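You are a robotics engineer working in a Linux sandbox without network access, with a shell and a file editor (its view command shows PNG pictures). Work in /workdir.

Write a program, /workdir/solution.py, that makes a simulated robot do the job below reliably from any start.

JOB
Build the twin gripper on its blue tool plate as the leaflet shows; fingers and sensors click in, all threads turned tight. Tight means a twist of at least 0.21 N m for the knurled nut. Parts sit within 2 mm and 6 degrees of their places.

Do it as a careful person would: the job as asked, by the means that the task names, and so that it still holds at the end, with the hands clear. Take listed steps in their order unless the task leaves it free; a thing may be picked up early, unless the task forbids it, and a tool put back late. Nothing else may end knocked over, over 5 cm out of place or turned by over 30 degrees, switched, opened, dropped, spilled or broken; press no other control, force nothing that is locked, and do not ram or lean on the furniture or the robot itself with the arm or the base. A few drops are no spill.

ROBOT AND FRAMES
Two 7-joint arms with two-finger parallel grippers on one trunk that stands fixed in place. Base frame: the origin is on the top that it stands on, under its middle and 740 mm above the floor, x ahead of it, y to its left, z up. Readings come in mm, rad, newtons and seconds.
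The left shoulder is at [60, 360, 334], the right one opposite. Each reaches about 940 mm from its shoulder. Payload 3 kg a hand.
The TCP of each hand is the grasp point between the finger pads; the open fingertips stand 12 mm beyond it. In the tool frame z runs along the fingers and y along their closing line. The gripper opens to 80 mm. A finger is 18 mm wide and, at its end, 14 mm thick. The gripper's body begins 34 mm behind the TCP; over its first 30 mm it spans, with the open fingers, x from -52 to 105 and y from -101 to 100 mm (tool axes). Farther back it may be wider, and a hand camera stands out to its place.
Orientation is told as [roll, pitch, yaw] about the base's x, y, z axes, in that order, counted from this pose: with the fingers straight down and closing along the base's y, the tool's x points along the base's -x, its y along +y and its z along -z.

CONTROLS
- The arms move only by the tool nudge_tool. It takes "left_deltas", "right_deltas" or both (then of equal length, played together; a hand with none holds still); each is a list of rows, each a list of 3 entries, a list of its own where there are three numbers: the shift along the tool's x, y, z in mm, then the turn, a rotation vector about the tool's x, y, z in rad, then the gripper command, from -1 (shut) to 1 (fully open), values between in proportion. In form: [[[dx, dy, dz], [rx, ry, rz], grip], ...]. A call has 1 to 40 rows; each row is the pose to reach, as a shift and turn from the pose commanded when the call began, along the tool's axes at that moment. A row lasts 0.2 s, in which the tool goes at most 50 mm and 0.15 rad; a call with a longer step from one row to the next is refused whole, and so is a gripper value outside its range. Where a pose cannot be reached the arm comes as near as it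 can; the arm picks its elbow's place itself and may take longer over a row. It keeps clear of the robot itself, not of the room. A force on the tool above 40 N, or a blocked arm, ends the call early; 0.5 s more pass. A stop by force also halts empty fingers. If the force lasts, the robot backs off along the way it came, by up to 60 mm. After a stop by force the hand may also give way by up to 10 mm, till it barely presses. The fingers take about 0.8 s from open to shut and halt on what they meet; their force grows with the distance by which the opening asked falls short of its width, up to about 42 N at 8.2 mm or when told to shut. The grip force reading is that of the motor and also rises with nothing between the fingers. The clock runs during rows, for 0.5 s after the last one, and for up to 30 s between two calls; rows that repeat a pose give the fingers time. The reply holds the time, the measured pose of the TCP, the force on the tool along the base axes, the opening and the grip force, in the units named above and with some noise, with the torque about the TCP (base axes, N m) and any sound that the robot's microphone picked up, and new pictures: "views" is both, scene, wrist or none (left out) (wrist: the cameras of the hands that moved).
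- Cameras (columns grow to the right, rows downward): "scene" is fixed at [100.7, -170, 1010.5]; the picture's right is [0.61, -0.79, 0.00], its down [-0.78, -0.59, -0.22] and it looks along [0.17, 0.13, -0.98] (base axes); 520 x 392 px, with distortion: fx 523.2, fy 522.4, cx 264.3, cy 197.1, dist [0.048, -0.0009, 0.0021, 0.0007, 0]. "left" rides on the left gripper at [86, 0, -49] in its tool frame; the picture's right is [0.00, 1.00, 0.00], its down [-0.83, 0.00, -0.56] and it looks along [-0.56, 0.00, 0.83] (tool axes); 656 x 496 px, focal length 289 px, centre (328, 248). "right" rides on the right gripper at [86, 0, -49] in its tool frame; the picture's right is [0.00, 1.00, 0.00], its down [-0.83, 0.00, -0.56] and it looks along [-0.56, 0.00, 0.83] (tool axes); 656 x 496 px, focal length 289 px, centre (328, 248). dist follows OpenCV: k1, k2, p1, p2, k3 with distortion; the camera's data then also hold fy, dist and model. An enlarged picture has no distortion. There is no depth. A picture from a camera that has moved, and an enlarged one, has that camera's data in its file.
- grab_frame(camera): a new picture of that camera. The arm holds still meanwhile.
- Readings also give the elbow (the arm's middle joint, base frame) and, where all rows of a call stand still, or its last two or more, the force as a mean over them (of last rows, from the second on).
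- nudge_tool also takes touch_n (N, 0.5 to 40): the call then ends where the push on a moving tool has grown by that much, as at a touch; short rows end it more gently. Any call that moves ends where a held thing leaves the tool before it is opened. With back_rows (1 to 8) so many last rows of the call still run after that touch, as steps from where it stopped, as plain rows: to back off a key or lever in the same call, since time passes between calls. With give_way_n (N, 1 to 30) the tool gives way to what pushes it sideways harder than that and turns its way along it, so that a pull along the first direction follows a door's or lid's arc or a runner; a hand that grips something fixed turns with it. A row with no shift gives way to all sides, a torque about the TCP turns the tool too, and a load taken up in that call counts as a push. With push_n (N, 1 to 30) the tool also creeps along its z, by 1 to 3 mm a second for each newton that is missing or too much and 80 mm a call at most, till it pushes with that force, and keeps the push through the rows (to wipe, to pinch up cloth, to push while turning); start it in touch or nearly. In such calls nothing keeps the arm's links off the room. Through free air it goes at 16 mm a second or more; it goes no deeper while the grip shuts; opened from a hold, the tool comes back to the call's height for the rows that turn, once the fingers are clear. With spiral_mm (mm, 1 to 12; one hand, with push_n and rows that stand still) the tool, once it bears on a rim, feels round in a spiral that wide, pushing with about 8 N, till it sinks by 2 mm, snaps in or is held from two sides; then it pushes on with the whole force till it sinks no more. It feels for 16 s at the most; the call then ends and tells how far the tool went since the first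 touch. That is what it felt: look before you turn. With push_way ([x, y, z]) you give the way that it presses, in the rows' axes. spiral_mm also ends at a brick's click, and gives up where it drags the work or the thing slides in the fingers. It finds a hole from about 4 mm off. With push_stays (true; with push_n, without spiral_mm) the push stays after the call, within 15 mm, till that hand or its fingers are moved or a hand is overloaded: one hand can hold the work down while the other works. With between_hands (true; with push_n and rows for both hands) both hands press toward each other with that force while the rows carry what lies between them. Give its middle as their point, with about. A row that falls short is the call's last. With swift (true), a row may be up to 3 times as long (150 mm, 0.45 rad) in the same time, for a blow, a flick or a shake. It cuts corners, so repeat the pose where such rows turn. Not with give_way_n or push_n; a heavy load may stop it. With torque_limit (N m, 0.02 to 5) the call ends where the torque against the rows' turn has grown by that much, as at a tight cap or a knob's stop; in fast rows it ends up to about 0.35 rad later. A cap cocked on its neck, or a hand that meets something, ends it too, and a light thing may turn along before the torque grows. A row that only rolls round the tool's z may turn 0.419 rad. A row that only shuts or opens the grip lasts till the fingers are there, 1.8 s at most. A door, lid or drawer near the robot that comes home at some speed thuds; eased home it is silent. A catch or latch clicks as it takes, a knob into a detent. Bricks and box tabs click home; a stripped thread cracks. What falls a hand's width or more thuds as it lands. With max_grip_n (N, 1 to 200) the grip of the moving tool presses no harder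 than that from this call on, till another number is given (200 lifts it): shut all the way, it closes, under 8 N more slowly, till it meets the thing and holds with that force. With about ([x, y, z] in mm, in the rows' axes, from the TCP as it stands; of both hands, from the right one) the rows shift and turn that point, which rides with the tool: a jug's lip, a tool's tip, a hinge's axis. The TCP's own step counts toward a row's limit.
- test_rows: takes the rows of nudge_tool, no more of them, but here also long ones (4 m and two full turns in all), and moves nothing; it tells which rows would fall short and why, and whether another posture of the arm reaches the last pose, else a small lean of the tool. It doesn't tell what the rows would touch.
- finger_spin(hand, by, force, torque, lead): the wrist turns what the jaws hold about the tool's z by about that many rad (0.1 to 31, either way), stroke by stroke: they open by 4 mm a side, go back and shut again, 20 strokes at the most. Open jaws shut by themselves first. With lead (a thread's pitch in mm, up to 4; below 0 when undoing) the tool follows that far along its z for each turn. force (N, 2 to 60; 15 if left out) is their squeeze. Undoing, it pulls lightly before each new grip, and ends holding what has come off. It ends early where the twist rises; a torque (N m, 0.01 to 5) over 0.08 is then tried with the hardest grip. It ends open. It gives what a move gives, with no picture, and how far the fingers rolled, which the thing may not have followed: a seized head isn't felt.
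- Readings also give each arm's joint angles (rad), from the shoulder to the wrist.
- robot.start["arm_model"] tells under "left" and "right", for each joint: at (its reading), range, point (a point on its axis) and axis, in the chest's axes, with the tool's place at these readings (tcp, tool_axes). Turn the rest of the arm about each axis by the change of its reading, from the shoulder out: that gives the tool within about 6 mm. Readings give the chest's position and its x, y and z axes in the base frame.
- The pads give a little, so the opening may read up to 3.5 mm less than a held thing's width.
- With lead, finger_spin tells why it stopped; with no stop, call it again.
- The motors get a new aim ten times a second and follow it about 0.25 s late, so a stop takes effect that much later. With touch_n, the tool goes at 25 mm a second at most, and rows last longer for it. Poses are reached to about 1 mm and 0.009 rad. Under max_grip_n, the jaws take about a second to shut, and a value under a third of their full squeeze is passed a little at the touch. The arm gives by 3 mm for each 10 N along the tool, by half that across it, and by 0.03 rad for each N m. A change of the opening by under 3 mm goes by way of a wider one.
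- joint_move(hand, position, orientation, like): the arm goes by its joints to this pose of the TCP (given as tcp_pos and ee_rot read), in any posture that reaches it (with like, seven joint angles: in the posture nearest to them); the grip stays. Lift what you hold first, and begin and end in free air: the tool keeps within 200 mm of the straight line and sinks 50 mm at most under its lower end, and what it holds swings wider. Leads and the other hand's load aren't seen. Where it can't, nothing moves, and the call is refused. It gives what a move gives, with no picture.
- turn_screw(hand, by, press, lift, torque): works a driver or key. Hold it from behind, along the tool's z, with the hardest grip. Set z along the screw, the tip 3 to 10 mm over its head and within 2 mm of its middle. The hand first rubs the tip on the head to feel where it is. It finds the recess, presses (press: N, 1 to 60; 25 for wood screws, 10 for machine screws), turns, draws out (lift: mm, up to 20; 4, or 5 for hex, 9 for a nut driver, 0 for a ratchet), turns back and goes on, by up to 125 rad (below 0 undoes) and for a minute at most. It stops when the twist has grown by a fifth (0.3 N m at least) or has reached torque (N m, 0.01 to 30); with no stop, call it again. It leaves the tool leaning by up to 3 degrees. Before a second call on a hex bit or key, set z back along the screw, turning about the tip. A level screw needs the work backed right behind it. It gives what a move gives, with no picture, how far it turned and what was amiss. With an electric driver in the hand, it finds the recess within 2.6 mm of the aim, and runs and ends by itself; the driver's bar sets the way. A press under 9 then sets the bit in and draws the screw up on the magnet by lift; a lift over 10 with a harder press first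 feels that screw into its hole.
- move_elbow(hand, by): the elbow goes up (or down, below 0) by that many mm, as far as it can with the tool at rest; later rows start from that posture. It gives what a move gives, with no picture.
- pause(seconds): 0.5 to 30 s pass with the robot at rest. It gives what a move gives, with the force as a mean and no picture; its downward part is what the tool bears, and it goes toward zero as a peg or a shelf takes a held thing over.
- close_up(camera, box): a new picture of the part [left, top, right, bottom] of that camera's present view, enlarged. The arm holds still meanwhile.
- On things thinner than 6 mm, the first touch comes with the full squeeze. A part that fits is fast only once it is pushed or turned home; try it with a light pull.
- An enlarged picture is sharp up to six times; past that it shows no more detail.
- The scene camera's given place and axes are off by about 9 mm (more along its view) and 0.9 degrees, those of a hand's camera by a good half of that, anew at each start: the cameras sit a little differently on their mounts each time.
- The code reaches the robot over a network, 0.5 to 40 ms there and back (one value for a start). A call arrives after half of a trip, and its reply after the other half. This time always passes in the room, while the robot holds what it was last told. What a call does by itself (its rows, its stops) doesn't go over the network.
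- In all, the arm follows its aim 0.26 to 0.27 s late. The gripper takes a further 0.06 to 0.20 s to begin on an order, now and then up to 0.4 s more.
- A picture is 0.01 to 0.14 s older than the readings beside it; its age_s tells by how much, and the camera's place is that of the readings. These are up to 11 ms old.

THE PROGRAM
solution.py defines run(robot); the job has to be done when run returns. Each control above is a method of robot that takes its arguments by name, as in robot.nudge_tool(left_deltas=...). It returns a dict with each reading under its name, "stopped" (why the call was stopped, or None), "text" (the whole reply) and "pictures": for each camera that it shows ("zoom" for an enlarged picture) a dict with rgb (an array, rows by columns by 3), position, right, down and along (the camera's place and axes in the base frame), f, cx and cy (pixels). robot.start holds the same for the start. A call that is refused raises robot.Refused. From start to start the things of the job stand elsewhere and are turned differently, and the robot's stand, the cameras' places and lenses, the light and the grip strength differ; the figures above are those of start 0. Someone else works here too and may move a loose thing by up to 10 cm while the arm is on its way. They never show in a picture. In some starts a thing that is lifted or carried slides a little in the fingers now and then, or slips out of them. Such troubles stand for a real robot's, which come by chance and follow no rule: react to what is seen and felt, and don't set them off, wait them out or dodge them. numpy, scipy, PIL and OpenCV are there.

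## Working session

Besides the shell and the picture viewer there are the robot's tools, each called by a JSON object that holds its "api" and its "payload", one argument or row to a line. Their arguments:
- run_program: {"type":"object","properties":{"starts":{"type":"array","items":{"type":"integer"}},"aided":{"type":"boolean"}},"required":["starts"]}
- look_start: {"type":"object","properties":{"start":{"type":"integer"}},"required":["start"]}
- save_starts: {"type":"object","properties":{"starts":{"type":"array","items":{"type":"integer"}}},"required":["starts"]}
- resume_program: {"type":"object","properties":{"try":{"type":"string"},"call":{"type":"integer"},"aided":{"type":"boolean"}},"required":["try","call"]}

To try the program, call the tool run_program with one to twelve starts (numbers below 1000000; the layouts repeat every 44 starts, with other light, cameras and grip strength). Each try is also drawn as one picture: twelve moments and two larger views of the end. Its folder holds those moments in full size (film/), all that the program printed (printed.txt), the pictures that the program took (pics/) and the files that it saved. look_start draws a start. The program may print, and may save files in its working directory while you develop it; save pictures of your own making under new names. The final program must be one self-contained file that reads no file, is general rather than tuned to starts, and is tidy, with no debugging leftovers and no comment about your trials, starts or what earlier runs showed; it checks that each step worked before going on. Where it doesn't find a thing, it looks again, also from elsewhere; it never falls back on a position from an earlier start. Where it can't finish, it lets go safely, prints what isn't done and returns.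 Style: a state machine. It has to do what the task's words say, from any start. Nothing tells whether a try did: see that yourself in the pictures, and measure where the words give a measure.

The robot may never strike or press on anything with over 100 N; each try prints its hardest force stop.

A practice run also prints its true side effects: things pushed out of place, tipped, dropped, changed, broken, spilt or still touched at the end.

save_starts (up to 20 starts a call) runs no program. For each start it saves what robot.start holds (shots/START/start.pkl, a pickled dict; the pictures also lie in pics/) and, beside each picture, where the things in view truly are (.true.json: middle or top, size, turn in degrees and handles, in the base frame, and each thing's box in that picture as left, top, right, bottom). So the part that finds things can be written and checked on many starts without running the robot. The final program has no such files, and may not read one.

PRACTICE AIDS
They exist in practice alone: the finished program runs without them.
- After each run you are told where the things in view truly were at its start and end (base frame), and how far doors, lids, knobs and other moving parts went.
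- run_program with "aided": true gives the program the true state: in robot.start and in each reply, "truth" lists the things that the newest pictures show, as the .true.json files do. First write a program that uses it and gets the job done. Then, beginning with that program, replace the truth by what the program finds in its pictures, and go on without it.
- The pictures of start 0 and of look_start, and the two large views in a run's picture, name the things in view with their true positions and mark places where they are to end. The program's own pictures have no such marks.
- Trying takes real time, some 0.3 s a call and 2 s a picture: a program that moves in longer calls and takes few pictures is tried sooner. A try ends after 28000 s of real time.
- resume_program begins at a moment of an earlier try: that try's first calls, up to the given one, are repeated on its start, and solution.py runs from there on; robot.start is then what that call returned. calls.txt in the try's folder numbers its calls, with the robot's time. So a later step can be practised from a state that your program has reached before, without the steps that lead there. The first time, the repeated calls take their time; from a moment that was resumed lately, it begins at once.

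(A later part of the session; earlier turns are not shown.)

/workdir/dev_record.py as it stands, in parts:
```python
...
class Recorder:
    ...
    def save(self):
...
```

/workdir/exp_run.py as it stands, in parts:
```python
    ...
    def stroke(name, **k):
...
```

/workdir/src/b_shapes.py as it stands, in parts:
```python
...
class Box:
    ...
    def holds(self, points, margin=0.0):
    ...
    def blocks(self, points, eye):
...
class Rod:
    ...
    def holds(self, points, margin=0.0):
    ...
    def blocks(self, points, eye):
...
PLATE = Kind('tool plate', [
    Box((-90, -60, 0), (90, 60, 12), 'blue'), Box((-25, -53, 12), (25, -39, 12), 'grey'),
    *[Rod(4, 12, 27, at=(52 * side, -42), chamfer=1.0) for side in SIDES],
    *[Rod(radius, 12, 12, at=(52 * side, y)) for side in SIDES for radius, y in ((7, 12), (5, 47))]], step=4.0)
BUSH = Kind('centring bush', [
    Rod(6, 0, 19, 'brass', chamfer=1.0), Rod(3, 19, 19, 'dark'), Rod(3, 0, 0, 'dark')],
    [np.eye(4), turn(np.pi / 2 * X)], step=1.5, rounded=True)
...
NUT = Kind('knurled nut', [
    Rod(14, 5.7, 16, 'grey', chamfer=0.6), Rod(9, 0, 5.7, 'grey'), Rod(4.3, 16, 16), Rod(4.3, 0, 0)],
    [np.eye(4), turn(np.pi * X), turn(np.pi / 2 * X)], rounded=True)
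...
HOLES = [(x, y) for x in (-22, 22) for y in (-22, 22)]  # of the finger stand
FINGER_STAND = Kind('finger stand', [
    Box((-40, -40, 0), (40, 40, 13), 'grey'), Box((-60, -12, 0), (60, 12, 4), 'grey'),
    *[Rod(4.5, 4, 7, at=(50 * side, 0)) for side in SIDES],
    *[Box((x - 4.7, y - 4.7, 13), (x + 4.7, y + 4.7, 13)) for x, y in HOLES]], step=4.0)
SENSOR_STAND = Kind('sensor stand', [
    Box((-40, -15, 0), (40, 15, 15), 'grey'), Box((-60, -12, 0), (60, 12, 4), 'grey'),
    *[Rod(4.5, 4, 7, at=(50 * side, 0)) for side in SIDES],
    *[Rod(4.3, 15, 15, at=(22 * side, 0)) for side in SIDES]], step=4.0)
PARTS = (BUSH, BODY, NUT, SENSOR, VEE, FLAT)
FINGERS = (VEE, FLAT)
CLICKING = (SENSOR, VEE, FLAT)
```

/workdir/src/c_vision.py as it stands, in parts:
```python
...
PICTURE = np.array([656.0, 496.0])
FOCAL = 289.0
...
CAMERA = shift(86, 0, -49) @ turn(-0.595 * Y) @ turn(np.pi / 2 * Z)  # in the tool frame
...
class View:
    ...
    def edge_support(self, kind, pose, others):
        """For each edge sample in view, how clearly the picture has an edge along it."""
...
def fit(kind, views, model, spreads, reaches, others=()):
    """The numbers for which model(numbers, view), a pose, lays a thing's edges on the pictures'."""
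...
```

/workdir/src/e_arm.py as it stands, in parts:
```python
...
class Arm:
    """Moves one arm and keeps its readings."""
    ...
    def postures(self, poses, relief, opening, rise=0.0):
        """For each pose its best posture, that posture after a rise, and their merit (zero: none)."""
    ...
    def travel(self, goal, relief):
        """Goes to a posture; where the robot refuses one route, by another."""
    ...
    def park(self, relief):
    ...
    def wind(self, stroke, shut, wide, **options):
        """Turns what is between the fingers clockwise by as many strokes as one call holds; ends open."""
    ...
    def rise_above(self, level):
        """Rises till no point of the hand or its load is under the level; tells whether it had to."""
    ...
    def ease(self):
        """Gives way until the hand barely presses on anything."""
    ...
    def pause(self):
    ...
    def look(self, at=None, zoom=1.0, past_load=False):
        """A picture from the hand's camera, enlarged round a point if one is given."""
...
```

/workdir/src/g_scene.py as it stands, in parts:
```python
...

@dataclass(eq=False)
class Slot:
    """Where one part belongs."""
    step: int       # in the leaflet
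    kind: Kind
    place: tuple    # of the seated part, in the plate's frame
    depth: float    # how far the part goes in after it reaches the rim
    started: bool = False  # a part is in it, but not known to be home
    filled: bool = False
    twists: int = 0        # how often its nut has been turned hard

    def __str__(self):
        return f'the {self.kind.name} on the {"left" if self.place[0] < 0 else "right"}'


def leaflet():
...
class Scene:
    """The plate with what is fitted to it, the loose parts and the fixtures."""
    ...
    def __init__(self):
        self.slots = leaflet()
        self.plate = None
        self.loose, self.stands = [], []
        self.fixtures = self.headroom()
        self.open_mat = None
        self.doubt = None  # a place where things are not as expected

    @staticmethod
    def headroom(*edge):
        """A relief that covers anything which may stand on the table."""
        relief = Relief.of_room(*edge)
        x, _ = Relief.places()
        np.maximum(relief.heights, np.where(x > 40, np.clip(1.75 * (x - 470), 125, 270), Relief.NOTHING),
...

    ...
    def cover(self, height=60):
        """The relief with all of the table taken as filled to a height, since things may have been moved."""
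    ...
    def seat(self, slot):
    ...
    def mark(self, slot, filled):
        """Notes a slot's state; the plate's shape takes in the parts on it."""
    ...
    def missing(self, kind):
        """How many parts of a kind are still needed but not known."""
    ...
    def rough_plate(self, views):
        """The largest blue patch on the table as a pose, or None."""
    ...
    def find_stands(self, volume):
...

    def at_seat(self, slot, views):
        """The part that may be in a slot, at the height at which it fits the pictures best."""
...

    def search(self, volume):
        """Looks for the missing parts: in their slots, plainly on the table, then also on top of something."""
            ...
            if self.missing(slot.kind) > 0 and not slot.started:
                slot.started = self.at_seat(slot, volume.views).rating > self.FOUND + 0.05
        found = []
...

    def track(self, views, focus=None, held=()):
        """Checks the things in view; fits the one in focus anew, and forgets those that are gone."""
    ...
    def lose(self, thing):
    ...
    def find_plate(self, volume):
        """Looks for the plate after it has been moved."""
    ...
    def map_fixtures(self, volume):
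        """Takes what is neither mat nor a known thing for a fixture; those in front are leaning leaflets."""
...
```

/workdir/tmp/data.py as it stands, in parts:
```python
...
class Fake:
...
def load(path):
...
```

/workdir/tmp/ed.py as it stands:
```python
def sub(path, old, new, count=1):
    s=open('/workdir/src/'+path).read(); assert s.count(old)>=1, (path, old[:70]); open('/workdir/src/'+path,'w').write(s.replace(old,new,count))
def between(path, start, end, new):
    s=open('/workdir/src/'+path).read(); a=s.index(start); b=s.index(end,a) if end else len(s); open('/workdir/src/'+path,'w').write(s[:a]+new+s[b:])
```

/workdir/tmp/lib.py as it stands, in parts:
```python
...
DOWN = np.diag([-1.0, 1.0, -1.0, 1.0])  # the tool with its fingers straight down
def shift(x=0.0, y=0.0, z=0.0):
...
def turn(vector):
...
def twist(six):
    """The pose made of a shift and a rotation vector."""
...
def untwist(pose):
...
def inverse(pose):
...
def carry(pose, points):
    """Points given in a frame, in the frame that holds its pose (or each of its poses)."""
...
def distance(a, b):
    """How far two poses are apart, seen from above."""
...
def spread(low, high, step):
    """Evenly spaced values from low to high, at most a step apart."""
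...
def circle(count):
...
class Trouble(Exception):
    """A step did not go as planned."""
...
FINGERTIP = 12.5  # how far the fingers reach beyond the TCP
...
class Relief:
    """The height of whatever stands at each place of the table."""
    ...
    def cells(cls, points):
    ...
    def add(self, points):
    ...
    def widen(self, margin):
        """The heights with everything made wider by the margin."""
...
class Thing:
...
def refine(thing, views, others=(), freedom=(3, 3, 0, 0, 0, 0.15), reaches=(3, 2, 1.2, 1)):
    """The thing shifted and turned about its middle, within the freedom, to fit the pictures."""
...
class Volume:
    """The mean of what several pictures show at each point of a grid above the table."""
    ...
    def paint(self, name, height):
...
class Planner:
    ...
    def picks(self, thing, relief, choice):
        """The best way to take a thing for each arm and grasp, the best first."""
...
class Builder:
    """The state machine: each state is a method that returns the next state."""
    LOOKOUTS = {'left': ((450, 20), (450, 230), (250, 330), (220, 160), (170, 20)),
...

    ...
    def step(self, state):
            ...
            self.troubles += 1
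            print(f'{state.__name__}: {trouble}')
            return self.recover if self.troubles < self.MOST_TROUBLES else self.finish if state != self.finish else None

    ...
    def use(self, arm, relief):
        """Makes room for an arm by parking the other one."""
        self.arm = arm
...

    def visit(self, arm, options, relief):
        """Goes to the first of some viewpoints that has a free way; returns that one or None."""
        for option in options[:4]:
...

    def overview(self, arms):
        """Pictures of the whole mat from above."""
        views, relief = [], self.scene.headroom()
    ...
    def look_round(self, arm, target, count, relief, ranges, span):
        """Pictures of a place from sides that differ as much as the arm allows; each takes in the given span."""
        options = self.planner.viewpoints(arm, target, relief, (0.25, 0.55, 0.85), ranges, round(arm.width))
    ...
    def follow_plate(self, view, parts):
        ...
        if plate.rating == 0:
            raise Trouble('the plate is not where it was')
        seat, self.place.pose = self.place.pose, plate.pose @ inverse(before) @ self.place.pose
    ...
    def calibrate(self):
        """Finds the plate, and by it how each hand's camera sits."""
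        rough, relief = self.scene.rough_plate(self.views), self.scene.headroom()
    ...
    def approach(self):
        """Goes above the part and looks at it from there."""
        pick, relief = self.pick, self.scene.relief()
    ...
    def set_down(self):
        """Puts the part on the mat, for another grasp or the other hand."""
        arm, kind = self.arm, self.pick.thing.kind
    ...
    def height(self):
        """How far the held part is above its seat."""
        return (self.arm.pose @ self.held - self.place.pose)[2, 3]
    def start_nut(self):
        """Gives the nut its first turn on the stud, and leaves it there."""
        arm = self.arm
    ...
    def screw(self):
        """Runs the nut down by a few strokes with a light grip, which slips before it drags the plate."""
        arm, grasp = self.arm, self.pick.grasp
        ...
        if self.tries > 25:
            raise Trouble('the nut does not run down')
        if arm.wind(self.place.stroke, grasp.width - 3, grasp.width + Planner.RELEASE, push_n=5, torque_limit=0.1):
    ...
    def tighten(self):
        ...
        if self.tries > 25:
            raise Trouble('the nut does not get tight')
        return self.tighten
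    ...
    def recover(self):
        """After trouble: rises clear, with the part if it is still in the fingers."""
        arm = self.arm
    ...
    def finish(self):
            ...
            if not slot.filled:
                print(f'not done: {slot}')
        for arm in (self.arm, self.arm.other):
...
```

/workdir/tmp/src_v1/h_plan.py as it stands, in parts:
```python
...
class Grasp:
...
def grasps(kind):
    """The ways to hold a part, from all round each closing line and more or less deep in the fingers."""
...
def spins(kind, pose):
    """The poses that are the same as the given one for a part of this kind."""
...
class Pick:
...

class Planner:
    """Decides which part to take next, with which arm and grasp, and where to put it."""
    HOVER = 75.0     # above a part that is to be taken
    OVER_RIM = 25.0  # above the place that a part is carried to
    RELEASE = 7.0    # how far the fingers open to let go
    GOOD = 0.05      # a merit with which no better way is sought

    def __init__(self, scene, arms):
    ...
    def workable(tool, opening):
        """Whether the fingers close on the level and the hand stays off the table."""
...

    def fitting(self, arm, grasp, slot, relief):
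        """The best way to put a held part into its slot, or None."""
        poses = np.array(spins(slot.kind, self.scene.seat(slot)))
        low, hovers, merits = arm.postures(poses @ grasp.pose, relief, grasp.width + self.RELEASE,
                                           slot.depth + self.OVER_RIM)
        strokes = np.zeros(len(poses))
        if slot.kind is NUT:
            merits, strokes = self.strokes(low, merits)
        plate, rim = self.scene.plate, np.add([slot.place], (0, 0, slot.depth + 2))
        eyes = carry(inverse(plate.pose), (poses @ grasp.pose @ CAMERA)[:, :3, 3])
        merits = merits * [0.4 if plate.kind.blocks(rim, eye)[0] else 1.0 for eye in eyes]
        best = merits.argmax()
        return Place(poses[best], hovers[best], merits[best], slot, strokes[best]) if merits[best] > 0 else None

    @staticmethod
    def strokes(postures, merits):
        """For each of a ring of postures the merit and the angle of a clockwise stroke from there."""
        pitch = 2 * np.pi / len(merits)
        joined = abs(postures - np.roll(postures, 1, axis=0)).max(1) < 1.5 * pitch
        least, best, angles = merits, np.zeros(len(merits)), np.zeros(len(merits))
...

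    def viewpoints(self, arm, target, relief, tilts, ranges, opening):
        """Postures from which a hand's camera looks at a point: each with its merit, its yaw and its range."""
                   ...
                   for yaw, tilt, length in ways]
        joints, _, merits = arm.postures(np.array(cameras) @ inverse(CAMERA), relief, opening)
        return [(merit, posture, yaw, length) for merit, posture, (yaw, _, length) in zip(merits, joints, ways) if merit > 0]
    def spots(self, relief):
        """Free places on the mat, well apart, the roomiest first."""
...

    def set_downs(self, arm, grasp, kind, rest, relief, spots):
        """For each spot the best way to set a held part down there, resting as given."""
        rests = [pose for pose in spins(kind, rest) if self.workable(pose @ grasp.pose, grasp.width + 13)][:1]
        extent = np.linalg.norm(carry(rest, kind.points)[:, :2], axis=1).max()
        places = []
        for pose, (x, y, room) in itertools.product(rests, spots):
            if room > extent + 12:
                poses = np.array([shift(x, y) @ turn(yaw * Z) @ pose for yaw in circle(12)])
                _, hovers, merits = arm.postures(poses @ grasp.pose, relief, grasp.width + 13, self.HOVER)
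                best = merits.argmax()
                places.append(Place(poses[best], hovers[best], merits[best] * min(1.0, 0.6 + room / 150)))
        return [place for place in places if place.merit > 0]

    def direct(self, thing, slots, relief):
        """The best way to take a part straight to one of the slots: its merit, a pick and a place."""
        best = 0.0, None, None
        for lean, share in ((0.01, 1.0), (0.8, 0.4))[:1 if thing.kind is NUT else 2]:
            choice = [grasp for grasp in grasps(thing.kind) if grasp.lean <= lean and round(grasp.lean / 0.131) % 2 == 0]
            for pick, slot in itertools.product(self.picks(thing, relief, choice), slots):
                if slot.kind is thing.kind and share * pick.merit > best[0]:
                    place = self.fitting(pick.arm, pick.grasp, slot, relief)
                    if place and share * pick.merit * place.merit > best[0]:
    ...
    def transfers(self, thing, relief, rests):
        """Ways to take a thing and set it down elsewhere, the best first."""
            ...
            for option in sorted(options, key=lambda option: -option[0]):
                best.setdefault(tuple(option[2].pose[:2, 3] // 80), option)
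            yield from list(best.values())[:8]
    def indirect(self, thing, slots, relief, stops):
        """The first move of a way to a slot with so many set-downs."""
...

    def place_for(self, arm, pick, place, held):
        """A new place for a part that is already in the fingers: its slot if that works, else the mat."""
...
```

```bash
cd /workdir && PYTHONPATH=tmp python - <<'E'
from ed import *
p='h_plan.py'
between(p,"@dataclass(eq=False)\nclass Place:","class Planner:",'''@dataclass(eq=False)
class Place:
    pose: np.ndarray      # where the part is to be
    hover: np.ndarray
    merit: float
    holder: Thing = None  # the plate or a stand; none for a place on the mat
    slot: Slot = None     # on the plate
    stroke: float = 0.0   # how far a nut can be turned there in one go

    @property
    def depth(self):
        return self.slot.depth if self.slot else 9.0


''')
sub(p,"""    HOVER = 75.0     # above a part that is to be taken
    OVER_RIM = 25.0  # above the place that a part is carried to
    RELEASE = 7.0    # how far the fingers open to let go
    GOOD = 0.05      # a merit with which no better way is sought
""","""    HOVER = 75.0   # how far above its work an arm begins
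    RELEASE = 7.0  # how far the fingers open to let go
    GOOD = 0.05    # a merit with which no better way is sought
""")
between(p,"    def fitting(self","    @staticmethod\n    def strokes",'''    def fitting(self, arm, grasp, slot, relief):
        """The best way to put a held part into its slot, or None."""
        plate, poses = self.scene.plate, np.array(spins(slot.kind, self.scene.seat(slot)))
        low, hovers, merits = arm.postures(poses @ grasp.pose, relief, grasp.width + self.RELEASE, self.HOVER)
        strokes = np.zeros(len(poses))
        if slot.kind is NUT:
            merits, strokes = self.strokes(low, merits)
        rim = np.add([slot.place], (0, 0, slot.depth + 2))
        eyes = carry(inverse(plate.pose), (poses @ grasp.pose @ CAMERA)[:, :3, 3])
        merits = merits * [0.4 if plate.kind.blocks(rim, eye)[0] else 1.0 for eye in eyes]
        best = merits.argmax()
        return Place(poses[best], hovers[best], merits[best], plate, slot, strokes[best]) if merits[best] > 0 else None

    def lies_on(self, thing, slot):
        """Whether a loose thing is where a slot's part has to go."""
        points = carry(inverse(self.scene.seat(slot)), thing.points)
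        return any(slot.kind.holds(points - height * Z, 2.0).any() for height in (0, 15, 30))

''')
between(p,"    def set_downs(self","    def direct(self",'''    def set_downs(self, arm, grasp, kind, rest, relief, spots):
        """The best ways to set a held part down, resting as given: one for each spot, and in the finger stand."""
        rests = [pose for pose in spins(kind, rest) if self.workable(pose @ grasp.pose, grasp.width + 13)][:1]
        extent = np.linalg.norm(carry(rest, kind.points)[:, :2], axis=1).max()
        wobbly = kind in FINGERS and rest is kind.rests[0]
        choices = [([shift(x, y) @ turn(yaw * Z) @ pose for yaw in circle(12)], None,
                    min(1.0, 0.6 + room / 150) * (0.1 if wobbly else 1.0))
                   for pose, (x, y, room) in itertools.product(rests, spots) if room > extent + 12]
        for stand in self.scene.stands:
            if wobbly and stand.kind is FINGER_STAND:
                holes = [stand.pose @ shift(x, y, 4) for x, y in HOLES]
                holes = [hole for hole in holes if relief.widen(14)[Relief.cells(hole[:3, 3])] < 15]
                choices += [([hole @ turn(yaw * Z) for hole in holes], stand, 1.0) for yaw in circle(4) if holes]
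        places = []
        for poses, holder, share in choices:
            _, hovers, merits = arm.postures(np.array(poses) @ grasp.pose, relief, grasp.width + 13, self.HOVER)
            best = merits.argmax()
            places.append(Place(poses[best], hovers[best], share * merits[best], holder))
        return [place for place in places if place.merit > 0]

''')
sub(p,"""                if slot.kind is thing.kind and share * pick.merit > best[0]:""","""                if share * pick.merit > best[0]:""")
sub(p,"""        best = 0.0, None, None
        for lean, share in""","""        best, slots = (0.0, None, None), [slot for slot in slots if slot.kind is thing.kind]
        for lean, share in""")
sub(p,"""                best.setdefault(tuple(option[2].pose[:2, 3] // 80), option)""",
"""                pose = option[2].pose
                best.setdefault(tuple(pose[:2, 0].round() if option[2].holder else pose[:2, 3] // 80), option)""")
between(p,"    def place_for(self",None,'''    def place_for(self, arm, pick, slot, held):
        """A new place for a part that is already in the fingers: the slot if that works, else one to set it down."""
        kind, relief = pick.thing.kind, self.scene.relief()
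        grasp = Grasp(inverse(held), pick.grasp.width, 1.0)
        options = [self.fitting(arm, grasp, slot, relief)] if slot else []
        for rest in kind.rests:
            if not any(options):
                options = self.set_downs(arm, grasp, kind, rest, relief, self.spots(relief))
        return max(filter(None, options), key=lambda option: option.merit, default=None)

    def revisit(self, slot):
        """The best way to get the fingers round a part that is already in its slot."""
        best, relief = (0.0, None, None), self.scene.relief(slot)
        for arm, grasp in itertools.product(self.arms, grasps(slot.kind)):
            place = self.fitting(arm, grasp, slot, relief) if grasp.lean < 0.01 else None
            if place and grasp.merit * place.merit > best[0]:
                best = grasp.merit * place.merit, Pick(Thing(slot.kind, place.pose), arm, grasp, place.pose,
                                                       grasp.width + self.RELEASE, place.hover, place.merit), place
        return best

    def fetch(self, slots, *without):
        """The best first move toward one of the slots, with some things taken as gone."""
        loose = [thing for thing in self.scene.loose if thing not in without]
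        best = 0.0, None, None
        for stops, share in enumerate((1.0, 0.4, 0.2)[:2 if without else 3]):
            for thing in loose:
                free = [slot for slot in slots if slot.kind is thing.kind
                        and not any(self.lies_on(other, slot) for other in loose if other is not thing)]
                if free:
                    merit, pick, place = self.indirect(thing, free, self.scene.relief(thing, *without), stops)
                    best = max(best, (share * merit, pick, place), key=lambda option: option[0])
            if best[0] > share * self.GOOD:
                break
        return best

    def clear_way(self, slots):
        """A move that takes a loose thing out of the way of a part or of its slot."""
        scene = self.scene
        places = [scene.seat(slot)[:3, 3] for slot in slots]
        places += [thing.middle for thing in scene.loose if any(slot.kind is thing.kind for slot in slots)]

        def gap(thing):
            return min(length for length in np.linalg.norm(places - thing.middle, axis=1) if length > 0.1)

        near = sorted((thing for thing in scene.loose if gap(thing) < 150), key=gap)
        for thing in itertools.chain((thing for thing in near if self.fetch(slots, thing)[1]), near):
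            for move in self.transfers(thing, scene.relief(thing), thing.kind.rests):
                return move
        return 0.0, None, None

    def next_move(self, slots):
        """A pick and a place that bring the job on; both None if there is no way."""
        started = [slot for slot in slots if slot.started]
        move = self.revisit(started[0]) if started else self.fetch(slots)
        return (move if move[1] else self.clear_way(slots))[1:]
''')
E
cat > src/i_build.py <<'E'


# ---------------------------------------------------------------- the job

class Builder:
    """The state machine: each state is a method that returns the next state."""
    LOOKOUTS = {'left': ((450, 20), (450, 230), (250, 330), (220, 160), (170, 20)),
                'right': ((220, -170), (450, -190), (450, -400), (270, -360), (430, -620), (220, -640))}
    CLICK = 26.0               # N, the push that takes a sensor or a finger home
    TIGHT = (0.3, 0.26, 0.23)  # N m, the twists to try for a nut
    SEATED = 1.5               # how far above its seat a part may seem to be
    SEEN = 0.5                 # the rating from which a part counts as being in its slot
    MOST_TROUBLES, MOST_MOVES, MOST_SEARCHES = 40, 70, 5

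    def __init__(self, robot):
        left, right = self.arms = Arm(robot, 'left'), Arm(robot, 'right')
        left.other, right.other = right, left
        self.scene = Scene()
        self.planner = Planner(self.scene, [])
        self.arm = right
        self.views = []
        self.pick = self.place = None
        self.held = self.gripped = None  # the held part's pose in the tool frame, now and when it was taken
        self.troubles = self.moves = self.searches = self.inspections = self.tries = self.stops = 0

    def run(self):
        state = self.begin
        while state:
            state = self.step(state)

    def step(self, state):
        try:
            return state()
        except Trouble as trouble:
            self.troubles += 1
            print(f'{state.__name__}: {trouble}')
            return self.recover if self.troubles < self.MOST_TROUBLES else self.give_up

    # -- helpers

    def use(self, arm, relief):
        """Makes room for an arm by parking the other one."""
        arm.other.park(relief)
        self.arm = arm

    def visit(self, arm, options, relief):
        """Goes to the first of some viewpoints that has a free way; returns that one or None."""
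        for option in options[:4]:
            with contextlib.suppress(NoWay):
                arm.travel(option[1], relief)
                return option
        return None

    def overview(self, arms):
        """Pictures of the whole mat from above."""
        views, relief = [], self.scene.cover(125)
        offset = 45 * np.array([np.cos(2.4 * self.searches), np.sin(2.4 * self.searches)]) * (self.searches > 0)
        for arm in arms:
            self.use(arm, relief)
            for lookout in self.LOOKOUTS[arm.side]:
                if lookout[1] < -450:  # only if the mat goes on that far
                    if Volume(views, np.subtract(lookout, 50), np.add(lookout, 50)).paint('mat', 0).mean() < 0.15:
                        continue
                options = self.planner.viewpoints(arm, (*(lookout + offset), 0), relief, (0,), (360,))
                options.sort(key=lambda option: 0.12 * abs(option[1] - arm.joints).max() - option[0])
                if self.visit(arm, options, relief):
                    views.append(arm.look(past_load=True))
        return views

    def look_round(self, arm, target, ranges, span):
        """Pictures of a place from sides that differ as much as the arm allows; each takes in the given span."""
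        relief = self.scene.cover(125)
        self.use(arm, relief)
        options = self.planner.viewpoints(arm, target, relief, (0.25, 0.55, 0.85), ranges)
        views, yaws = [], []

        def appeal(option):
            merit, joints, yaw, length = option
            novelty = min([abs(np.sin((yaw - old) / 2)) for old in yaws], default=1.0)
            return min(merit, 0.8) * (novelty + 0.1) * ranges[0] / length - 0.02 * abs(joints - arm.joints).max()

        for _ in range(3):
            options.sort(key=appeal, reverse=True)
            option = self.visit(arm, options, relief)
            options = [other for other in (options if option else options[4:]) if other is not option]
            if option:
                yaws.append(option[2])
                views.append(arm.look(target, max(1.0, option[3] * PICTURE[1] / FOCAL / span), past_load=True))
        return views

    def nearest_arm(self, point):
        """The arm that is to look at a point: the busy one, unless it is free and much farther off."""
        return min(self.planner.arms if self.held is None else [self.arm], key=lambda arm: (
            np.linalg.norm((arm.kinematics.shoulder - point)[:2]) - 250 * (arm is self.arm)))

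    @property
    def kind(self):
        return self.pick.thing.kind

    def holding(self):
        return self.held is not None and self.arm.width > 0.5 * self.pick.grasp.width and self.arm.squeeze > 10

    def check_hold(self):
        if not self.holding():
            raise Trouble(f'the {self.kind.name} is not in the fingers')

    def let_go(self, gap=Planner.RELEASE):
        self.arm.ease()
        self.arm.move(opening=self.pick.grasp.width + gap, rest=1)
        self.held, self.arm.load = None, np.zeros((0, 3))

    def height(self):
        """How far the held part is above its seat."""
        return (self.arm.pose @ self.held - self.place.pose)[2, 3]

    def sight_hold(self, view):
        """Finds how the part sits in the fingers: as it was gripped, unless it has plainly slid."""
        kind = self.kind
        plumb = turn(np.arctan2(-view.tool[2, 0], -view.tool[2, 2]) * Y)

        def attempt(slid, tipped, spreads):
            def held(numbers):
                return plumb @ twist(numbers + (0, 0, slid, 0, tipped, 0)) @ inverse(plumb) @ self.gripped

            numbers = fit(kind, [view], lambda numbers, _: view.tool @ held(numbers), spreads, (2.5, 1.5, 1, 0.7))
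            support = view.edge_support(kind, view.tool @ held(numbers), ())
            return support.sum() / (len(support) + 1), abs(numbers[0]), held(numbers)

        support, aside, self.held = attempt(0, 0, (1.0, 0.4, 0.05, 0.004, 0.01, 0.004))
        ways = itertools.product((1.5, 4, 7, 10, 13) + (-1.5, -4) * (self.tries > 0),
                                 (0,) if kind.rounded and self.pick.grasp.lean < 0.01 else (-0.08, 0, 0.08))
        best = max((attempt(*way, (0.4, 0.4, 2.5, 0.004, 0.03, 0.004)) for way in ways), key=lambda result: result[0])
        if best[0] > support + (0.05 if aside < 1.3 else -0.03):
            support, _, self.held = best
        self.arm.load = carry(self.held, kind.coarse)
        return support

    def follow_holder(self, view, part):
        """Finds the plate or the stand anew, and with it the place of the part."""
        holder, before = self.place.holder, self.place.holder.pose
        self.scene.track([view], holder, [part])
        if self.scene.plate.rating == 0:
            raise Trouble('the plate is not where it was')
        seat, self.place.pose = self.place.pose, holder.pose @ inverse(before) @ self.place.pose
        if np.linalg.norm(untwist(inverse(seat) @ self.place.pose) / (12, 12, 12, 1, 1, 0.1)) > 1:
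            raise Trouble(f'the {holder.kind.name} has moved')

    def sight(self):
        """Looks at the held part and at its place; returns the tool's pose that puts the one into the other."""
        self.check_hold()
        view = self.arm.look()
        self.sight_hold(view)
        self.follow_holder(view, Thing(self.kind, self.arm.pose @ self.held))
        return self.place.pose @ inverse(self.held)

    def sight_seated(self):
        """How far the part stands above its seat, seen from here or else from higher up; None if it is not there."""
        for rise in (0, 35):
            if rise:
                self.arm.rise(rise, step=15)
            view = self.arm.look()
            self.follow_holder(view, Thing(self.kind, self.place.pose))
            seen = self.scene.in_hole(self.kind, self.place.pose, self.place.depth, [view])
            if seen.rating > self.SEEN:
                return seen.pose[2, 3] - self.place.pose[2, 3]
        self.scene.doubt = self.place.pose[:3, 3]
        if self.place.slot:
            self.place.slot.started = False
        return None

    def give_back(self, height):
        """Counts the part as loose again, standing so high above its place."""
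        self.scene.loose.append(Thing(self.kind, shift(z=height) @ self.place.pose))
        if self.place.slot:
            self.place.slot.started = False

    # -- finding the things

    def begin(self):
        for arm in self.arms:
            arm.move(shift(430, np.clip(arm.pose[1, 3], -620, 620), max(arm.pose[2, 3], 340)) @ DOWN, opening=0)
        return self.survey

    def survey(self):
        self.views = self.overview(self.arms)
        return self.calibrate

    def calibrate(self):
        """Finds the plate, and by it how each hand's camera sits."""
        rough = self.scene.rough_plate(self.views)
        for arm in self.arms[::-1] * 2:
            if rough is not None and arm not in self.planner.arms:
                views = self.look_round(arm, carry(rough, [12 * Z])[0], (290, 380, 480), 270)
                if len(views) > 1 and self.scene.calibrate(arm, views + [v for v in self.views if v.arm is arm], rough):
                    self.planner.arms.append(arm)
        if not self.planner.arms:
            self.searches += 1
            return self.survey if self.searches < self.MOST_SEARCHES else self.finish
        return self.take_stock

    def take_stock(self):
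        volume = Volume([view for view in self.views if view.arm in self.planner.arms], *Scene.AREA)
        self.scene.find_stands(volume)
        self.scene.search(volume)
        self.scene.map_fixtures(volume)
        self.views, self.searches = [], 0
        return self.choose

    def find(self):
        """Looks for what is missing: first round the place in doubt, then all over the mat."""
        scene, place = self.scene, self.scene.doubt
        self.searches = 0 if place is not None else self.searches + 1
        if self.searches > self.MOST_SEARCHES:
            return self.give_up
        self.arm.rise_above(135)
        if place is not None:
            views = self.look_round(self.nearest_arm(place), place * (1, 1, 0), (300, 400), 700)
            volume = Volume(views, place[:2] - 240, place[:2] + 240)
        else:
            views = self.overview(self.planner.arms if self.held is None else [self.arm])
            volume = Volume(views, *Scene.AREA)
        scene.track(views)
        if scene.plate.rating == 0:
            scene.find_plate(volume)
        if self.held is None and scene.plate.rating > 0:
            scene.search(volume)
        scene.doubt = None
        return self.choose

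    # -- moving a part

    def choose(self):
        """Decides on the next move, once all that it needs is known."""
        scene, due = self.scene, self.scene.due()
        wanted = () if self.held is not None else PARTS if self.searches < 2 else [slot.kind for slot in due]
        if (scene.plate.rating == 0 or any(scene.missing(kind) > 0 for kind in wanted)
                or (scene.doubt is not None and self.held is None)):
            return self.find
        self.tries = 0
        if self.held is not None:
            self.place = self.planner.place_for(self.arm, self.pick, self.place.slot, self.held)
            return self.deliver if self.place else self.give_up
        if not due:
            return self.inspect
        self.moves += 1
        self.pick, self.place = self.planner.next_move(due)
        if not self.pick or self.moves > self.MOST_MOVES:
            return self.finish
        return self.approach

    def approach(self):
        """Goes above the part and looks at it from there."""
        pick, relief = self.pick, self.scene.cover()
        arm, thing = pick.arm, pick.thing
        self.use(arm, relief)
        arm.move(opening=pick.opening)
        arm.travel(pick.hover, relief)
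        arm.snaps = self.stops = 0
        if self.place.slot and self.place.slot.started:
            return self.screw if self.kind is NUT else self.check
        before = thing.pose
        self.scene.track([arm.look()], thing)
        change = thing.pose @ inverse(before)
        if self.scene.doubt is not None or distance(thing.pose, before) > 6 or abs(change[1, 0]) > 0.2:
            return self.choose
        pick.pose = change @ pick.pose
        return self.grip

    def grip(self):
        arm, pick = self.arm, self.pick
        goal = pick.pose @ pick.grasp.pose
        arrived = arm.move(shift(z=50) @ goal, step=20) and arm.move(goal, step=4, touch_n=6)
        if arrived:
            arm.move(opening=0, max_grip_n=200)
        if not arrived or not -4 < arm.width - pick.grasp.width < 2:
            arm.shunned.append(pick.hover)
            self.scene.lose(pick.thing)
            raise Trouble(f'the fingers did not {"get" if arrived else "reach"} the {self.kind.name}')
        self.scene.loose.remove(pick.thing)
        offset = (inverse(arm.pose) @ goal)[:3, 3] * (1, 0, 1)
        self.held = self.gripped = shift(*offset) @ inverse(pick.grasp.pose)
        arm.load = carry(self.held, self.kind.coarse)
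        arm.rise(10, step=4)
        arm.rise(Planner.HOVER - 10, step=20)
        return self.deliver

    def deliver(self):
        self.check_hold()
        self.arm.travel(self.place.hover, self.scene.cover())
        self.check_hold()
        return self.insert if self.place.holder else self.set_down

    def set_down(self):
        """Puts the part on the mat, for another grasp or the other hand."""
        arm, kind = self.arm, self.kind
        self.sight_hold(arm.look())
        to_blade = 0.012 * np.sign(round(kind.points[:, 0].mean()))  # a finger falls unless it is let go leaning so
        goal = self.place.pose @ turn(to_blade * Y) @ inverse(self.held)
        arm.move(shift(z=8) @ goal, step=20)
        self.check_hold()
        arm.move(shift(z=-5) @ goal, step=0.7, touch_n=2.5)
        self.let_go(13)
        self.give_back(0)
        arm.rise(Planner.HOVER, step=15)
        self.scene.track([arm.look()], self.scene.loose[-1])
        return self.choose

    def insert(self):
        """Lines the part up by sight and pushes it in, more gently than would make it slide in the fingers."""
        arm, place = self.arm, self.place
        if self.tries == 0:
            arm.move(shift(z=place.depth + 8) @ self.sight(), step=12)
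        goal = self.sight()
        if self.tries > 1:
            goal = shift(0.9 * np.cos(2.4 * self.tries), 0.9 * np.sin(2.4 * self.tries)) @ goal
        push = 6 if self.kind is NUT else min(18 if place.slot else 10, 0.62 * arm.squeeze)
        arm.move(shift(z=place.depth + 3) @ goal, step=2)
        arm.move(shift(z=-6) @ goal, step=0.9, touch_n=push)
        self.check_hold()
        if self.kind is NUT:
            return self.start_nut
        if self.height() < (place.depth - 3.5 if self.kind in CLICKING else 3):
            if self.kind in CLICKING and place.slot and not arm.snaps:
                arm.move(shift(z=-10) @ goal, step=0.9, touch_n=self.CLICK)
            return self.release
        self.tries += 1
        arm.move(shift(z=place.depth + 7) @ goal, step=4)
        if self.tries > 4:
            arm.shunned.append(place.hover)
            place.slot = None
            raise Trouble(f'the {self.kind.name} does not go in')
        return self.insert

    def release(self):
        self.let_go()
        if self.place.slot:
            self.place.slot.started = True
        self.arm.rise(55, step=15)
        self.tries = 0
        return self.check

    def check(self):
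        """Looks whether the part sits in its place; a sensor or a finger must also have clicked."""
        height, slot = self.sight_seated(), self.place.slot
        if height is None:
            return self.choose
        if slot and self.kind in CLICKING and (height > self.SEATED or not self.arm.snaps):
            if self.tries < 2 and height < slot.depth - 3:
                return self.press
        if slot and height < self.SEATED:
            self.scene.mark(slot, True)
        elif slot and self.kind is NUT:
            return self.screw
        else:
            self.give_back(height)
        return self.choose

    def press(self):
        """Presses the part home with the shut fingertips."""
        arm, points = self.arm, self.kind.points
        self.tries += 1
        top = carry(self.place.pose, points[points[:, 2] > points[:, 2].max() - 0.1]).mean(0)
        tip = carry(arm.aim, [(-9 * np.sign(round(arm.aim[2, 0], 1)), 0, FINGERTIP)])[0]
        goal = shift(*(top - tip)) @ arm.aim
        arm.move(shift(z=self.place.depth + 10) @ goal, step=10)
        arm.move(opening=0)
        arm.move(shift(z=-12) @ goal, step=1.2, touch_n=self.CLICK)
        arm.move(shift(z=28) @ goal, step=10)
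        arm.move(opening=self.pick.grasp.width + Planner.RELEASE)
        return self.check

    # -- the nuts

    def start_nut(self):
        """Gives the nut its first turn on the stud, and leaves it there."""
        arm = self.arm
        self.place.slot.started = True
        arm.move(arm.aim @ turn(self.place.stroke * Z), roll=0.2, push_n=6, torque_limit=0.1)
        self.leave_nut()
        return self.screw

    def leave_nut(self):
        """Opens the fingers and rolls them back for the next stroke."""
        self.let_go()
        self.arm.move(self.place.pose @ self.pick.grasp.pose, step=4)

    def meet_nut(self):
        """Brings the open fingers round the nut on its stud; returns its height, or None if it is not there."""
        height = self.sight_seated()
        if height is not None and not self.arm.move(self.place.pose @ self.pick.grasp.pose, step=4, touch_n=10):
            raise Trouble('the fingers did not reach the nut')
        return height

    def screw(self):
        """Runs the nut down by a few strokes with a light grip, which slips before it drags the plate."""
        arm, width, height = self.arm, self.pick.grasp.width, self.meet_nut()
        if height is None:
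            return self.choose
        self.tries += 1
        if self.tries > 4 and height > self.place.depth - 0.8:
            self.give_back(height)
            raise Trouble('the nut has not taken the thread')
        if self.tries > 25:
            raise Trouble('the nut does not run down')
        push = {'push_n': 5} if height > self.place.depth - 1.5 else {}
        if arm.wind(self.place.stroke, width - 3, width + Planner.RELEASE, torque_limit=0.1, **push):
            return self.screw
        self.leave_nut()
        return self.tighten

    def tighten(self):
        """Turns the nut with the hardest grip till the twist has stopped the hand twice; a push holds the plate."""
        arm, slot, height = self.arm, self.place.slot, self.meet_nut()
        if height is None:
            return self.choose
        if height > self.SEATED:
            return self.screw
        slot.twists += 1
        if slot.twists > 16:
            print('the nut does not get tight')
            return self.give_up
        arm.move(opening=0)
        push = {'push_n': min(0.8 * (arm.squeeze - 18), 14)} if arm.squeeze > 20 else {}
        arm.move(arm.aim @ turn(min(self.place.stroke, 0.6) * Z), roll=0.025,
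                 torque_limit=self.TIGHT[min(slot.twists // 6, 2)], **push)
        self.stops += 'torque grew' in (arm.stopped or '')
        self.leave_nut()
        return self.tighten if self.stops < 2 else self.release

    # -- ends

    def recover(self):
        """After trouble: rises clear, with the part if it is still in the fingers."""
        arm = self.arm
        arm.pause()
        if self.held is not None and self.place.slot and self.place.slot.started:
            self.let_go()
        if self.held is not None and not self.holding():
            self.scene.doubt = arm.pose[:3, 3]
            self.held, arm.load = None, np.zeros((0, 3))
        if self.held is None and arm.squeeze > 10 and arm.width > 2:
            arm.move(opening=arm.width + 10)
        arm.rise_above(85)
        return self.choose if self.scene.open_mat is not None else self.survey

    def inspect(self):
        """Looks at the finished work from three sides, and takes up again whatever is not in its place."""
        scene = self.scene
        self.inspections += 1
        self.arm.rise_above(135)
        middle = carry(scene.plate.pose, [50 * Z])[0]
        views = self.look_round(self.nearest_arm(middle), middle, (290, 380, 480), 270)
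        scene.track(views, scene.plate)
        for slot in scene.slots:
            if scene.plate.rating > 0 and slot.kind is not BUSH:
                seen = scene.in_hole(slot.kind, scene.seat(slot), slot.depth, views)
                if 0 < seen.rating < self.SEEN - 0.1 or seen.pose[2, 3] > slot.place[2] + self.SEATED:
                    scene.mark(slot, False)
                    slot.started = True
        return self.finish if self.inspections > 2 or (scene.plate.rating > 0 and not scene.due()) else self.choose

    def give_up(self):
        """Puts down what is still in the fingers: on a free place if it can, else straight below."""
        arm = self.arm
        if self.holding():
            with contextlib.suppress(Trouble):
                self.scene.stands.clear()
                place = self.planner.place_for(arm, self.pick, None, self.held)
                if place:
                    arm.travel(place.hover, self.scene.cover())
            with contextlib.suppress(Trouble):
                arm.rise(-5 - carry(arm.pose, arm.load)[:, 2].min(), step=4, touch_n=3)
                self.let_go(13)
        return self.finish

    def finish(self):
        for slot in self.scene.slots:
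            if not slot.filled:
                print(f'not done: {slot}')
        for arm in (self.arm, self.arm.other):
            with contextlib.suppress(Trouble):
                arm.rise_above(135)
                arm.park(self.scene.cover())
        return None


def run(robot):
    Builder(robot).run()
E
PYTHONPATH=tmp python - <<'E'
from ed import *
p='g_scene.py'
between(p,"    def at_seat(self","    def search(self",'''    def in_hole(self, kind, seat, depth, views):
        """The part that may be in a hole, at the height at which it fits the pictures best."""
        return max((refine(Thing(kind, shift(z=height) @ seat), views, self.things,
                           (0.1, 0.1, 3, 0, 0, 0), (3, 2, 1, 0.7)) for height in spread(0, depth, 4)),
                   key=lambda thing: thing.rating)

''')
sub(p,"slot.started = self.at_seat(slot, volume.views).rating > self.FOUND + 0.05","slot.started = self.in_hole(slot.kind, self.seat(slot), slot.depth, volume.views).rating > 0.65")
p='h_plan.py'
sub(p,"def viewpoints(self, arm, target, relief, tilts, ranges, opening):","@staticmethod\n    def viewpoints(arm, target, relief, tilts, ranges):")
sub(p,"inverse(CAMERA), relief, opening)","inverse(CAMERA), relief, round(arm.width))")
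E
```

```text
(no output)
```

```bash
cd /workdir && PYTHONPATH=tmp python - <<'E'
from ed import *
p='i_build.py'
sub(p,"""        if self.tries > 25:
            raise Trouble('the nut does not run down')
""","""        if self.tries > 30:
            print('the nut does not run down')
            return self.give_up
""")
sub(p,"""        if slot and height < self.SEATED:
            self.scene.mark(slot, True)""","""        if slot and height < self.SEATED * (2 if self.stops else 1):
            self.scene.mark(slot, True)""")
sub(p,"self.TIGHT[min(slot.twists // 6, 2)]","self.TIGHT[min(slot.twists // 4, 2)]")
sub(p,"""                if 0 < seen.rating < self.SEEN - 0.1 or seen.pose[2, 3] > slot.place[2] + self.SEATED:""",
"""                raised = seen.rating > self.SEEN and seen.pose[2, 3] > slot.place[2] + self.SEATED
                if raised or 0 < seen.rating < self.SEEN - 0.15:""")
E
cat > dev_log.py <<'E'


CAP = 4200
LOG = open('log.txt', 'w')
def note(*a): print(*a, file=LOG, flush=True)
def sixs(p): v = untwist(p); return f'{v[:3]} {np.degrees(v[3:]).round(1)}'

def run(robot):
    robot = Recorder(robot)
    b = Builder(robot)
    t00 = time.time(); events = []
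    def true_near(kind, mid):
        return min((t for t in robot.last.get('truth') or [] if t['name'] == kind.name), key=lambda t: np.linalg.norm(t['centre'] - mid), default=None)
    step0 = b.step
    def step(state):
        robot.tag = state.__name__; t0 = time.time()
        note(f'== {state.__name__} call {len(robot.log)} t={robot.last["t"]:.0f} real={t0-t00:.0f}')
        if t0 - t00 > CAP: note('   !! CAP'); events.append('CAP'); return None
        if state.__name__ in ('choose', 'inspect', 'finish'):
            S = b.scene
            pickle.dump(dict(start={k: v for k, v in robot.start.items() if k != 'pictures'}, things=[(t.kind.name, t.pose) for t in S.things], heights=S.fixtures.heights, open_mat=S.open_mat,
                             slots=[(s.filled, s.started) for s in S.slots], arms=[a.side for a in b.planner.arms]), open('scene.pkl' if b.moves == 0 else 'last.pkl', 'wb'))
        nxt = step0(state)
        if state.__name__ == 'choose' and nxt == b.approach:
            p, q = b.pick, b.place
            note(f'   PLAN {p.arm.side} {p.thing.kind.name} at {p.thing.middle.round()} up{p.thing.pose[2,2]:.1f} lean {np.degrees(p.grasp.lean):.0f} w{p.grasp.width} open {p.opening} m{p.merit:.2f} q{p.hover.round(1)} -> {q.slot or ("stand" if q.holder else q.pose[:2,3].round())} m{q.merit:.2f} stroke {np.degrees(q.stroke):.0f} cpu {time.time()-t0:.0f}')
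        if state.__name__ in ('take_stock', 'find'):
            note('   stock', ' '.join(f'{t.kind.name.replace(" finger", "").split()[-1]}{t.rating:.2f}' for t in b.scene.things), 'missing', [k.name for k in PARTS if b.scene.missing(k) > 0])
        if state.__name__ == 'calibrate':
            pickle.dump({a.side: a.mount for a in b.planner.arms}, open('mounts.pkl', 'wb'))
            note('   mounts', [(a.side, sixs(a.mount)) for a in b.planner.arms])
        return nxt
    b.step = step
    play0 = Arm.play
    def play(arm, rows, **kw):
        ok = play0(arm, rows, **kw)
        tail = [l for l in arm.text.split('chest axes')[-1].split('\n')[1:] if not l.startswith('stop')]
        if robot.tag in ('insert', 'start_nut', 'screw', 'tighten', 'release', 'set_down', 'press') or tail or (arm.stopped):
            rel = ''
            if b.place: rel = ('part-place ' + str(((arm.pose @ b.held) - b.place.pose)[:3, 3].round(1))) if b.held is not None else 'tool ' + str((lambda v: np.r_[v[:3], 57.3 * v[3:]].round(1))(untwist(inverse(b.place.pose @ b.pick.grasp.pose) @ arm.pose)))
            note(f'   mv#{len(robot.log)-1}', ' '.join(f'{k[:5]}{v:.3g}' for k, v in kw.items()), rel, 'F', arm.force.round(1), f'w{arm.width:.1f} sq{arm.squeeze:.0f}', (arm.stopped or '').replace('stopped in ', '').replace(' hand)', ')').replace('the force on the tool changed by as much as', 'touch')[:50], *[l[:70] for l in tail])
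        return ok
    Arm.play = play
    hold0 = b.sight_hold
    def sight_hold(view):
        r = hold0(view)
        v = untwist(b.held @ inverse(b.gripped)); mid = carry(view.tool @ b.held, [b.kind.middle])[0]; tr = true_near(b.kind, mid)
        note(f'      hold {np.r_[v[:3], v[3:] * 57.3].round(1)} s={r:.2f}', f'true-est {(tr["centre"] - mid).round(1)} tilt {tr["tilt"]}' if tr else '')
        return r
    b.sight_hold = sight_hold
    follow0 = b.follow_holder
    def follow_holder(view, part):
        h = b.place.holder; p0 = h.pose
        try: follow0(view, part)
        finally:
            v = untwist(inverse(p0) @ h.pose)
            note(f'      {h.kind.name[-5:]} d {v[:2].round(1)} {v[5] * 57.3:.1f} r={h.rating:.2f}')
    b.follow_holder = follow_holder
    hole0 = Scene.in_hole
    def in_hole(s, kind, seat, depth, views):
        t = hole0(s, kind, seat, depth, views); tr = true_near(kind, t.middle)
        note(f'      seated {kind.name} dz {t.pose[2, 3] - seat[2, 3]:.2f} r={t.rating:.2f}', f'true {tr["foot_top_z"]} yaw {tr["yaw"]} off {np.linalg.norm((tr["centre"] - t.middle)[:2]):.0f}' if tr else '')
        return t
    Scene.in_hole = in_hole
    lose0 = Scene.lose
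    def lose(s, thing):
        tr = true_near(thing.kind, thing.middle)
        note('   LOST', thing.kind.name, thing.middle.round(), f'true {tr["centre"]} tilt {tr["tilt"]}' if tr else '')
        lose0(s, thing)
    Scene.lose = lose
    import builtins
    def say(*a, **k):
        if 'file' not in k: note('   !!', *a)
        else: builtins.print(*a, **k)
    globals()['print'] = say
    try:
        b.run()
    except Exception:
        note(traceback.format_exc()); builtins.print(traceback.format_exc()[-150:])
    robot.save()
    builtins.print(f'filled {sum(s.filled for s in b.scene.slots)} moves {b.moves} troubles {b.troubles} real={time.time()-t00:.0f}', *events)
E
cat > tmp/sim.py <<'E'
# planner-only simulation on saved scenes: N (tmp/scenes/N.pkl) or a path
from data import *
ALL={k.name:k for k in PARTS+(PLATE,FINGER_STAND,SENSOR_STAND)}
def make(n):
    d=pickle.load(open(n if '/' in n else f'/workdir/tmp/scenes/{n}.pkl','rb'))
    f=Fake(); f.start=d['start']; arms=[Arm(f,x) for x in('left','right')]; arms[0].other,arms[1].other=arms[1],arms[0]
    S=Scene(); S.fixtures=Relief(d['heights']); S.open_mat=d['open_mat']; T=[Thing(ALL[k],p) for k,p in d['things']]
    S.plate=T[0]; S.loose=[t for t in T if t.kind in PARTS]; S.stands=[t for t in T[1:] if t.kind not in PARTS]
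    for sl,(f,s) in zip(S.slots,d.get('slots',())):
        if f: S.mark(sl,True)
        sl.started=s
    return [a for a in arms if a.side in d.get('arms',('left','right'))],S
if __name__=='__main__':
  for n in sys.argv[1:]:
    arms,S=make(n); P=Planner(S,arms); out=[]; t0=time.time(); slow=0
    while S.due() and len(out)<24:
        t1=time.time(); pick,place=P.next_move(S.due()); slow=max(slow,time.time()-t1)
        if not pick:
            sl=S.due()[0]; th=min([t for t in S.loose if t.kind is sl.kind],key=lambda t:len(P.picks(t,S.relief(t),grasps(t.kind))))
            out.append(f'STUCK({sl},picks {len(P.picks(th,S.relief(th),grasps(th.kind)))} at {th.middle.round()})'); S.loose.remove(th); S.mark(sl,True); continue
        S.loose.remove(pick.thing); tilt=np.degrees(np.arccos(-np.clip((pick.pose@pick.grasp.pose)[2,2],-1,1)))
        out.append(f"{pick.arm.side[0]}{pick.thing.kind.name.split()[-1 if 'finger' not in pick.thing.kind.name else 0][:3]}{'' if place.slot else '>stand' if place.holder else '>set'}{f'L{np.degrees(pick.grasp.lean):.0f}' if pick.grasp.lean>.01 else ''}:{pick.merit*100:.0f}/{place.merit*100:.0f}"+(f's{np.degrees(place.stroke):.0f}' if place.stroke else ''))
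        if len(sys.argv)<3: print(out[-1],round(time.time()-t1,1),flush=True)
        if place.slot: S.mark(place.slot,True)
        else: S.loose.append(Thing(pick.thing.kind,place.pose))
    print(n,f'{time.time()-t0:.0f}s/{slow:.0f}s',' '.join(out),flush=True)
E
cd tmp; export OMP_NUM_THREADS=1 OPENBLAS_NUM_THREADS=1; (timeout 570 python sim.py 0 12 13 16 19 2 > o1.txt 2>&1 &  sleep 2; timeout 565 python sim.py 38 4 40 21 3 30 > o2.txt 2>&1; wait); cat o1.txt o2.txt
```

```text
0 21s/6s lbus:57/42 lbus:37/42 rbod:88/96 lbod:23/95 rnut:100/36s60 lnut>setL23:52/100 lnut:82/36s60 lsen:84/63 lsenL30:67/63 rfla:49/100 lvee:48/91 lflaL30:58/32 rveeL45:43/32
12 21s/7s lbus:42/42 rbus:16/42 rbod:89/96 rbod:81/84 rnut:97/36s60 rnut:66/36s60 lsen:99/63 rsen:76/63 lvee:88/91 lvee:80/91 rfla:72/26 lfla>standL23:50/100 lfla:75/32
38 178s/87s rbus:70/42 lbus:43/42 lbod:86/96 lbod:97/75 lnut:58/36s60 rnut>setL23:84/100 rnut:88/36s60 lsen:100/63 lsen>setL52:32/100 lsen:98/32 lfla:100/91 lflaL30:27/100 lvee>standL45:17/100 lvee:70/45 rvee>setL82:13/100 rvee>standL75:37/32 lvee>standL15:74/100 lvee:89/32
```

```bash
cd /workdir/tmp; export OMP_NUM_THREADS=1 OPENBLAS_NUM_THREADS=1; (timeout 200 python sim.py 13 > o1.txt 2>&1 &  sleep 2; timeout 200 python sim.py 4 > o2.txt 2>&1; wait); cat o1.txt; echo; cat o2.txt; python - <<'E'
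from sim import *
for n in ('13','4'):
    arms,S=make(n); print([(t.kind.name[:6],t.middle.round().tolist(),round(t.pose[2,2],1)) for t in S.things])
E
```

```text
lbus:67/42 1.5
rbus>set:58/100 16.5
lbusL15:28/43 15.9
lbod:97/50 1.9
lbodL15:58/62 2.0
lnut:98/33s60 1.3
lvee>standL23:84/82 75.7
lsen:100/63 1.9

lbus:58/42 1.4
lbus:37/38 0.3
lbod:80/96 1.4
lbodL30:42/41 0.2
lnut:100/36s60 1.2
rvee>standL38:31/100 73.5
rvee>standL30:44/100 78.0
[('tool p', [137.0, -181.0, 14.0], np.float64(1.0)), ('knurle', [179.0, -35.0, 8.0], np.float64(1.0)), ('knurle', [429.0, 6.0, 8.0], np.float64(1.0)), ('sleeve', [385.0, -242.0, 29.0], np.float64(1.0)), ('flat f', [239.0, -490.0, 26.0], np.float64(1.0)), ('flat f', [312.0, -521.0, 26.0], np.float64(1.0)), ('grippe', [468.0, 96.0, 29.0], np.float64(1.0)), ('sleeve', [449.0, -315.0, 29.0], np.float64(1.0)), ('grippe', [173.0, 77.0, 29.0], np.float64(1.0)), ('vee fi', [418.0, -441.0, 26.0], np.float64(1.0)), ('centri', [356.0, -59.0, 9.0], np.float64(1.0)), ('vee fi', [313.0, -90.0, 26.0], np.float64(1.0)), ('centri', [137.0, 141.0, 10.0], np.float64(1.0)), ('finger', [293.0, -344.0, 6.0], np.float64(1.0)), ('sensor', [314.0, -434.0, 8.0], np.float64(1.0))]
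[('tool p', [265.0, -221.0, 14.0], np.float64(1.0)), ('knurle', [415.0, -451.0, 8.0], np.float64(1.0)), ('sleeve', [457.0, -579.0, 29.0], np.float64(1.0)), ('grippe', [111.0, -23.0, 29.0], np.float64(1.0)), ('grippe', [259.0, -65.0, 29.0], np.float64(1.0)), ('knurle', [465.0, -8.0, 8.0], np.float64(1.0)), ('sleeve', [209.0, -543.0, 29.0], np.float64(1.0)), ('vee fi', [271.0, -355.0, 26.0], np.float64(1.0)), ('flat f', [416.0, -282.0, 26.0], np.float64(1.0)), ('flat f', [111.0, -475.0, 26.0], np.float64(1.0)), ('centri', [478.0, -251.0, 10.0], np.float64(1.0)), ('centri', [422.0, -189.0, 10.0], np.float64(1.0)), ('vee fi', [269.0, -534.0, 35.0], np.float64(1.0)), ('finger', [294.0, -445.0, 6.0], np.float64(1.0)), ('sensor', [314.0, -535.0, 8.0], np.float64(1.0))]
```

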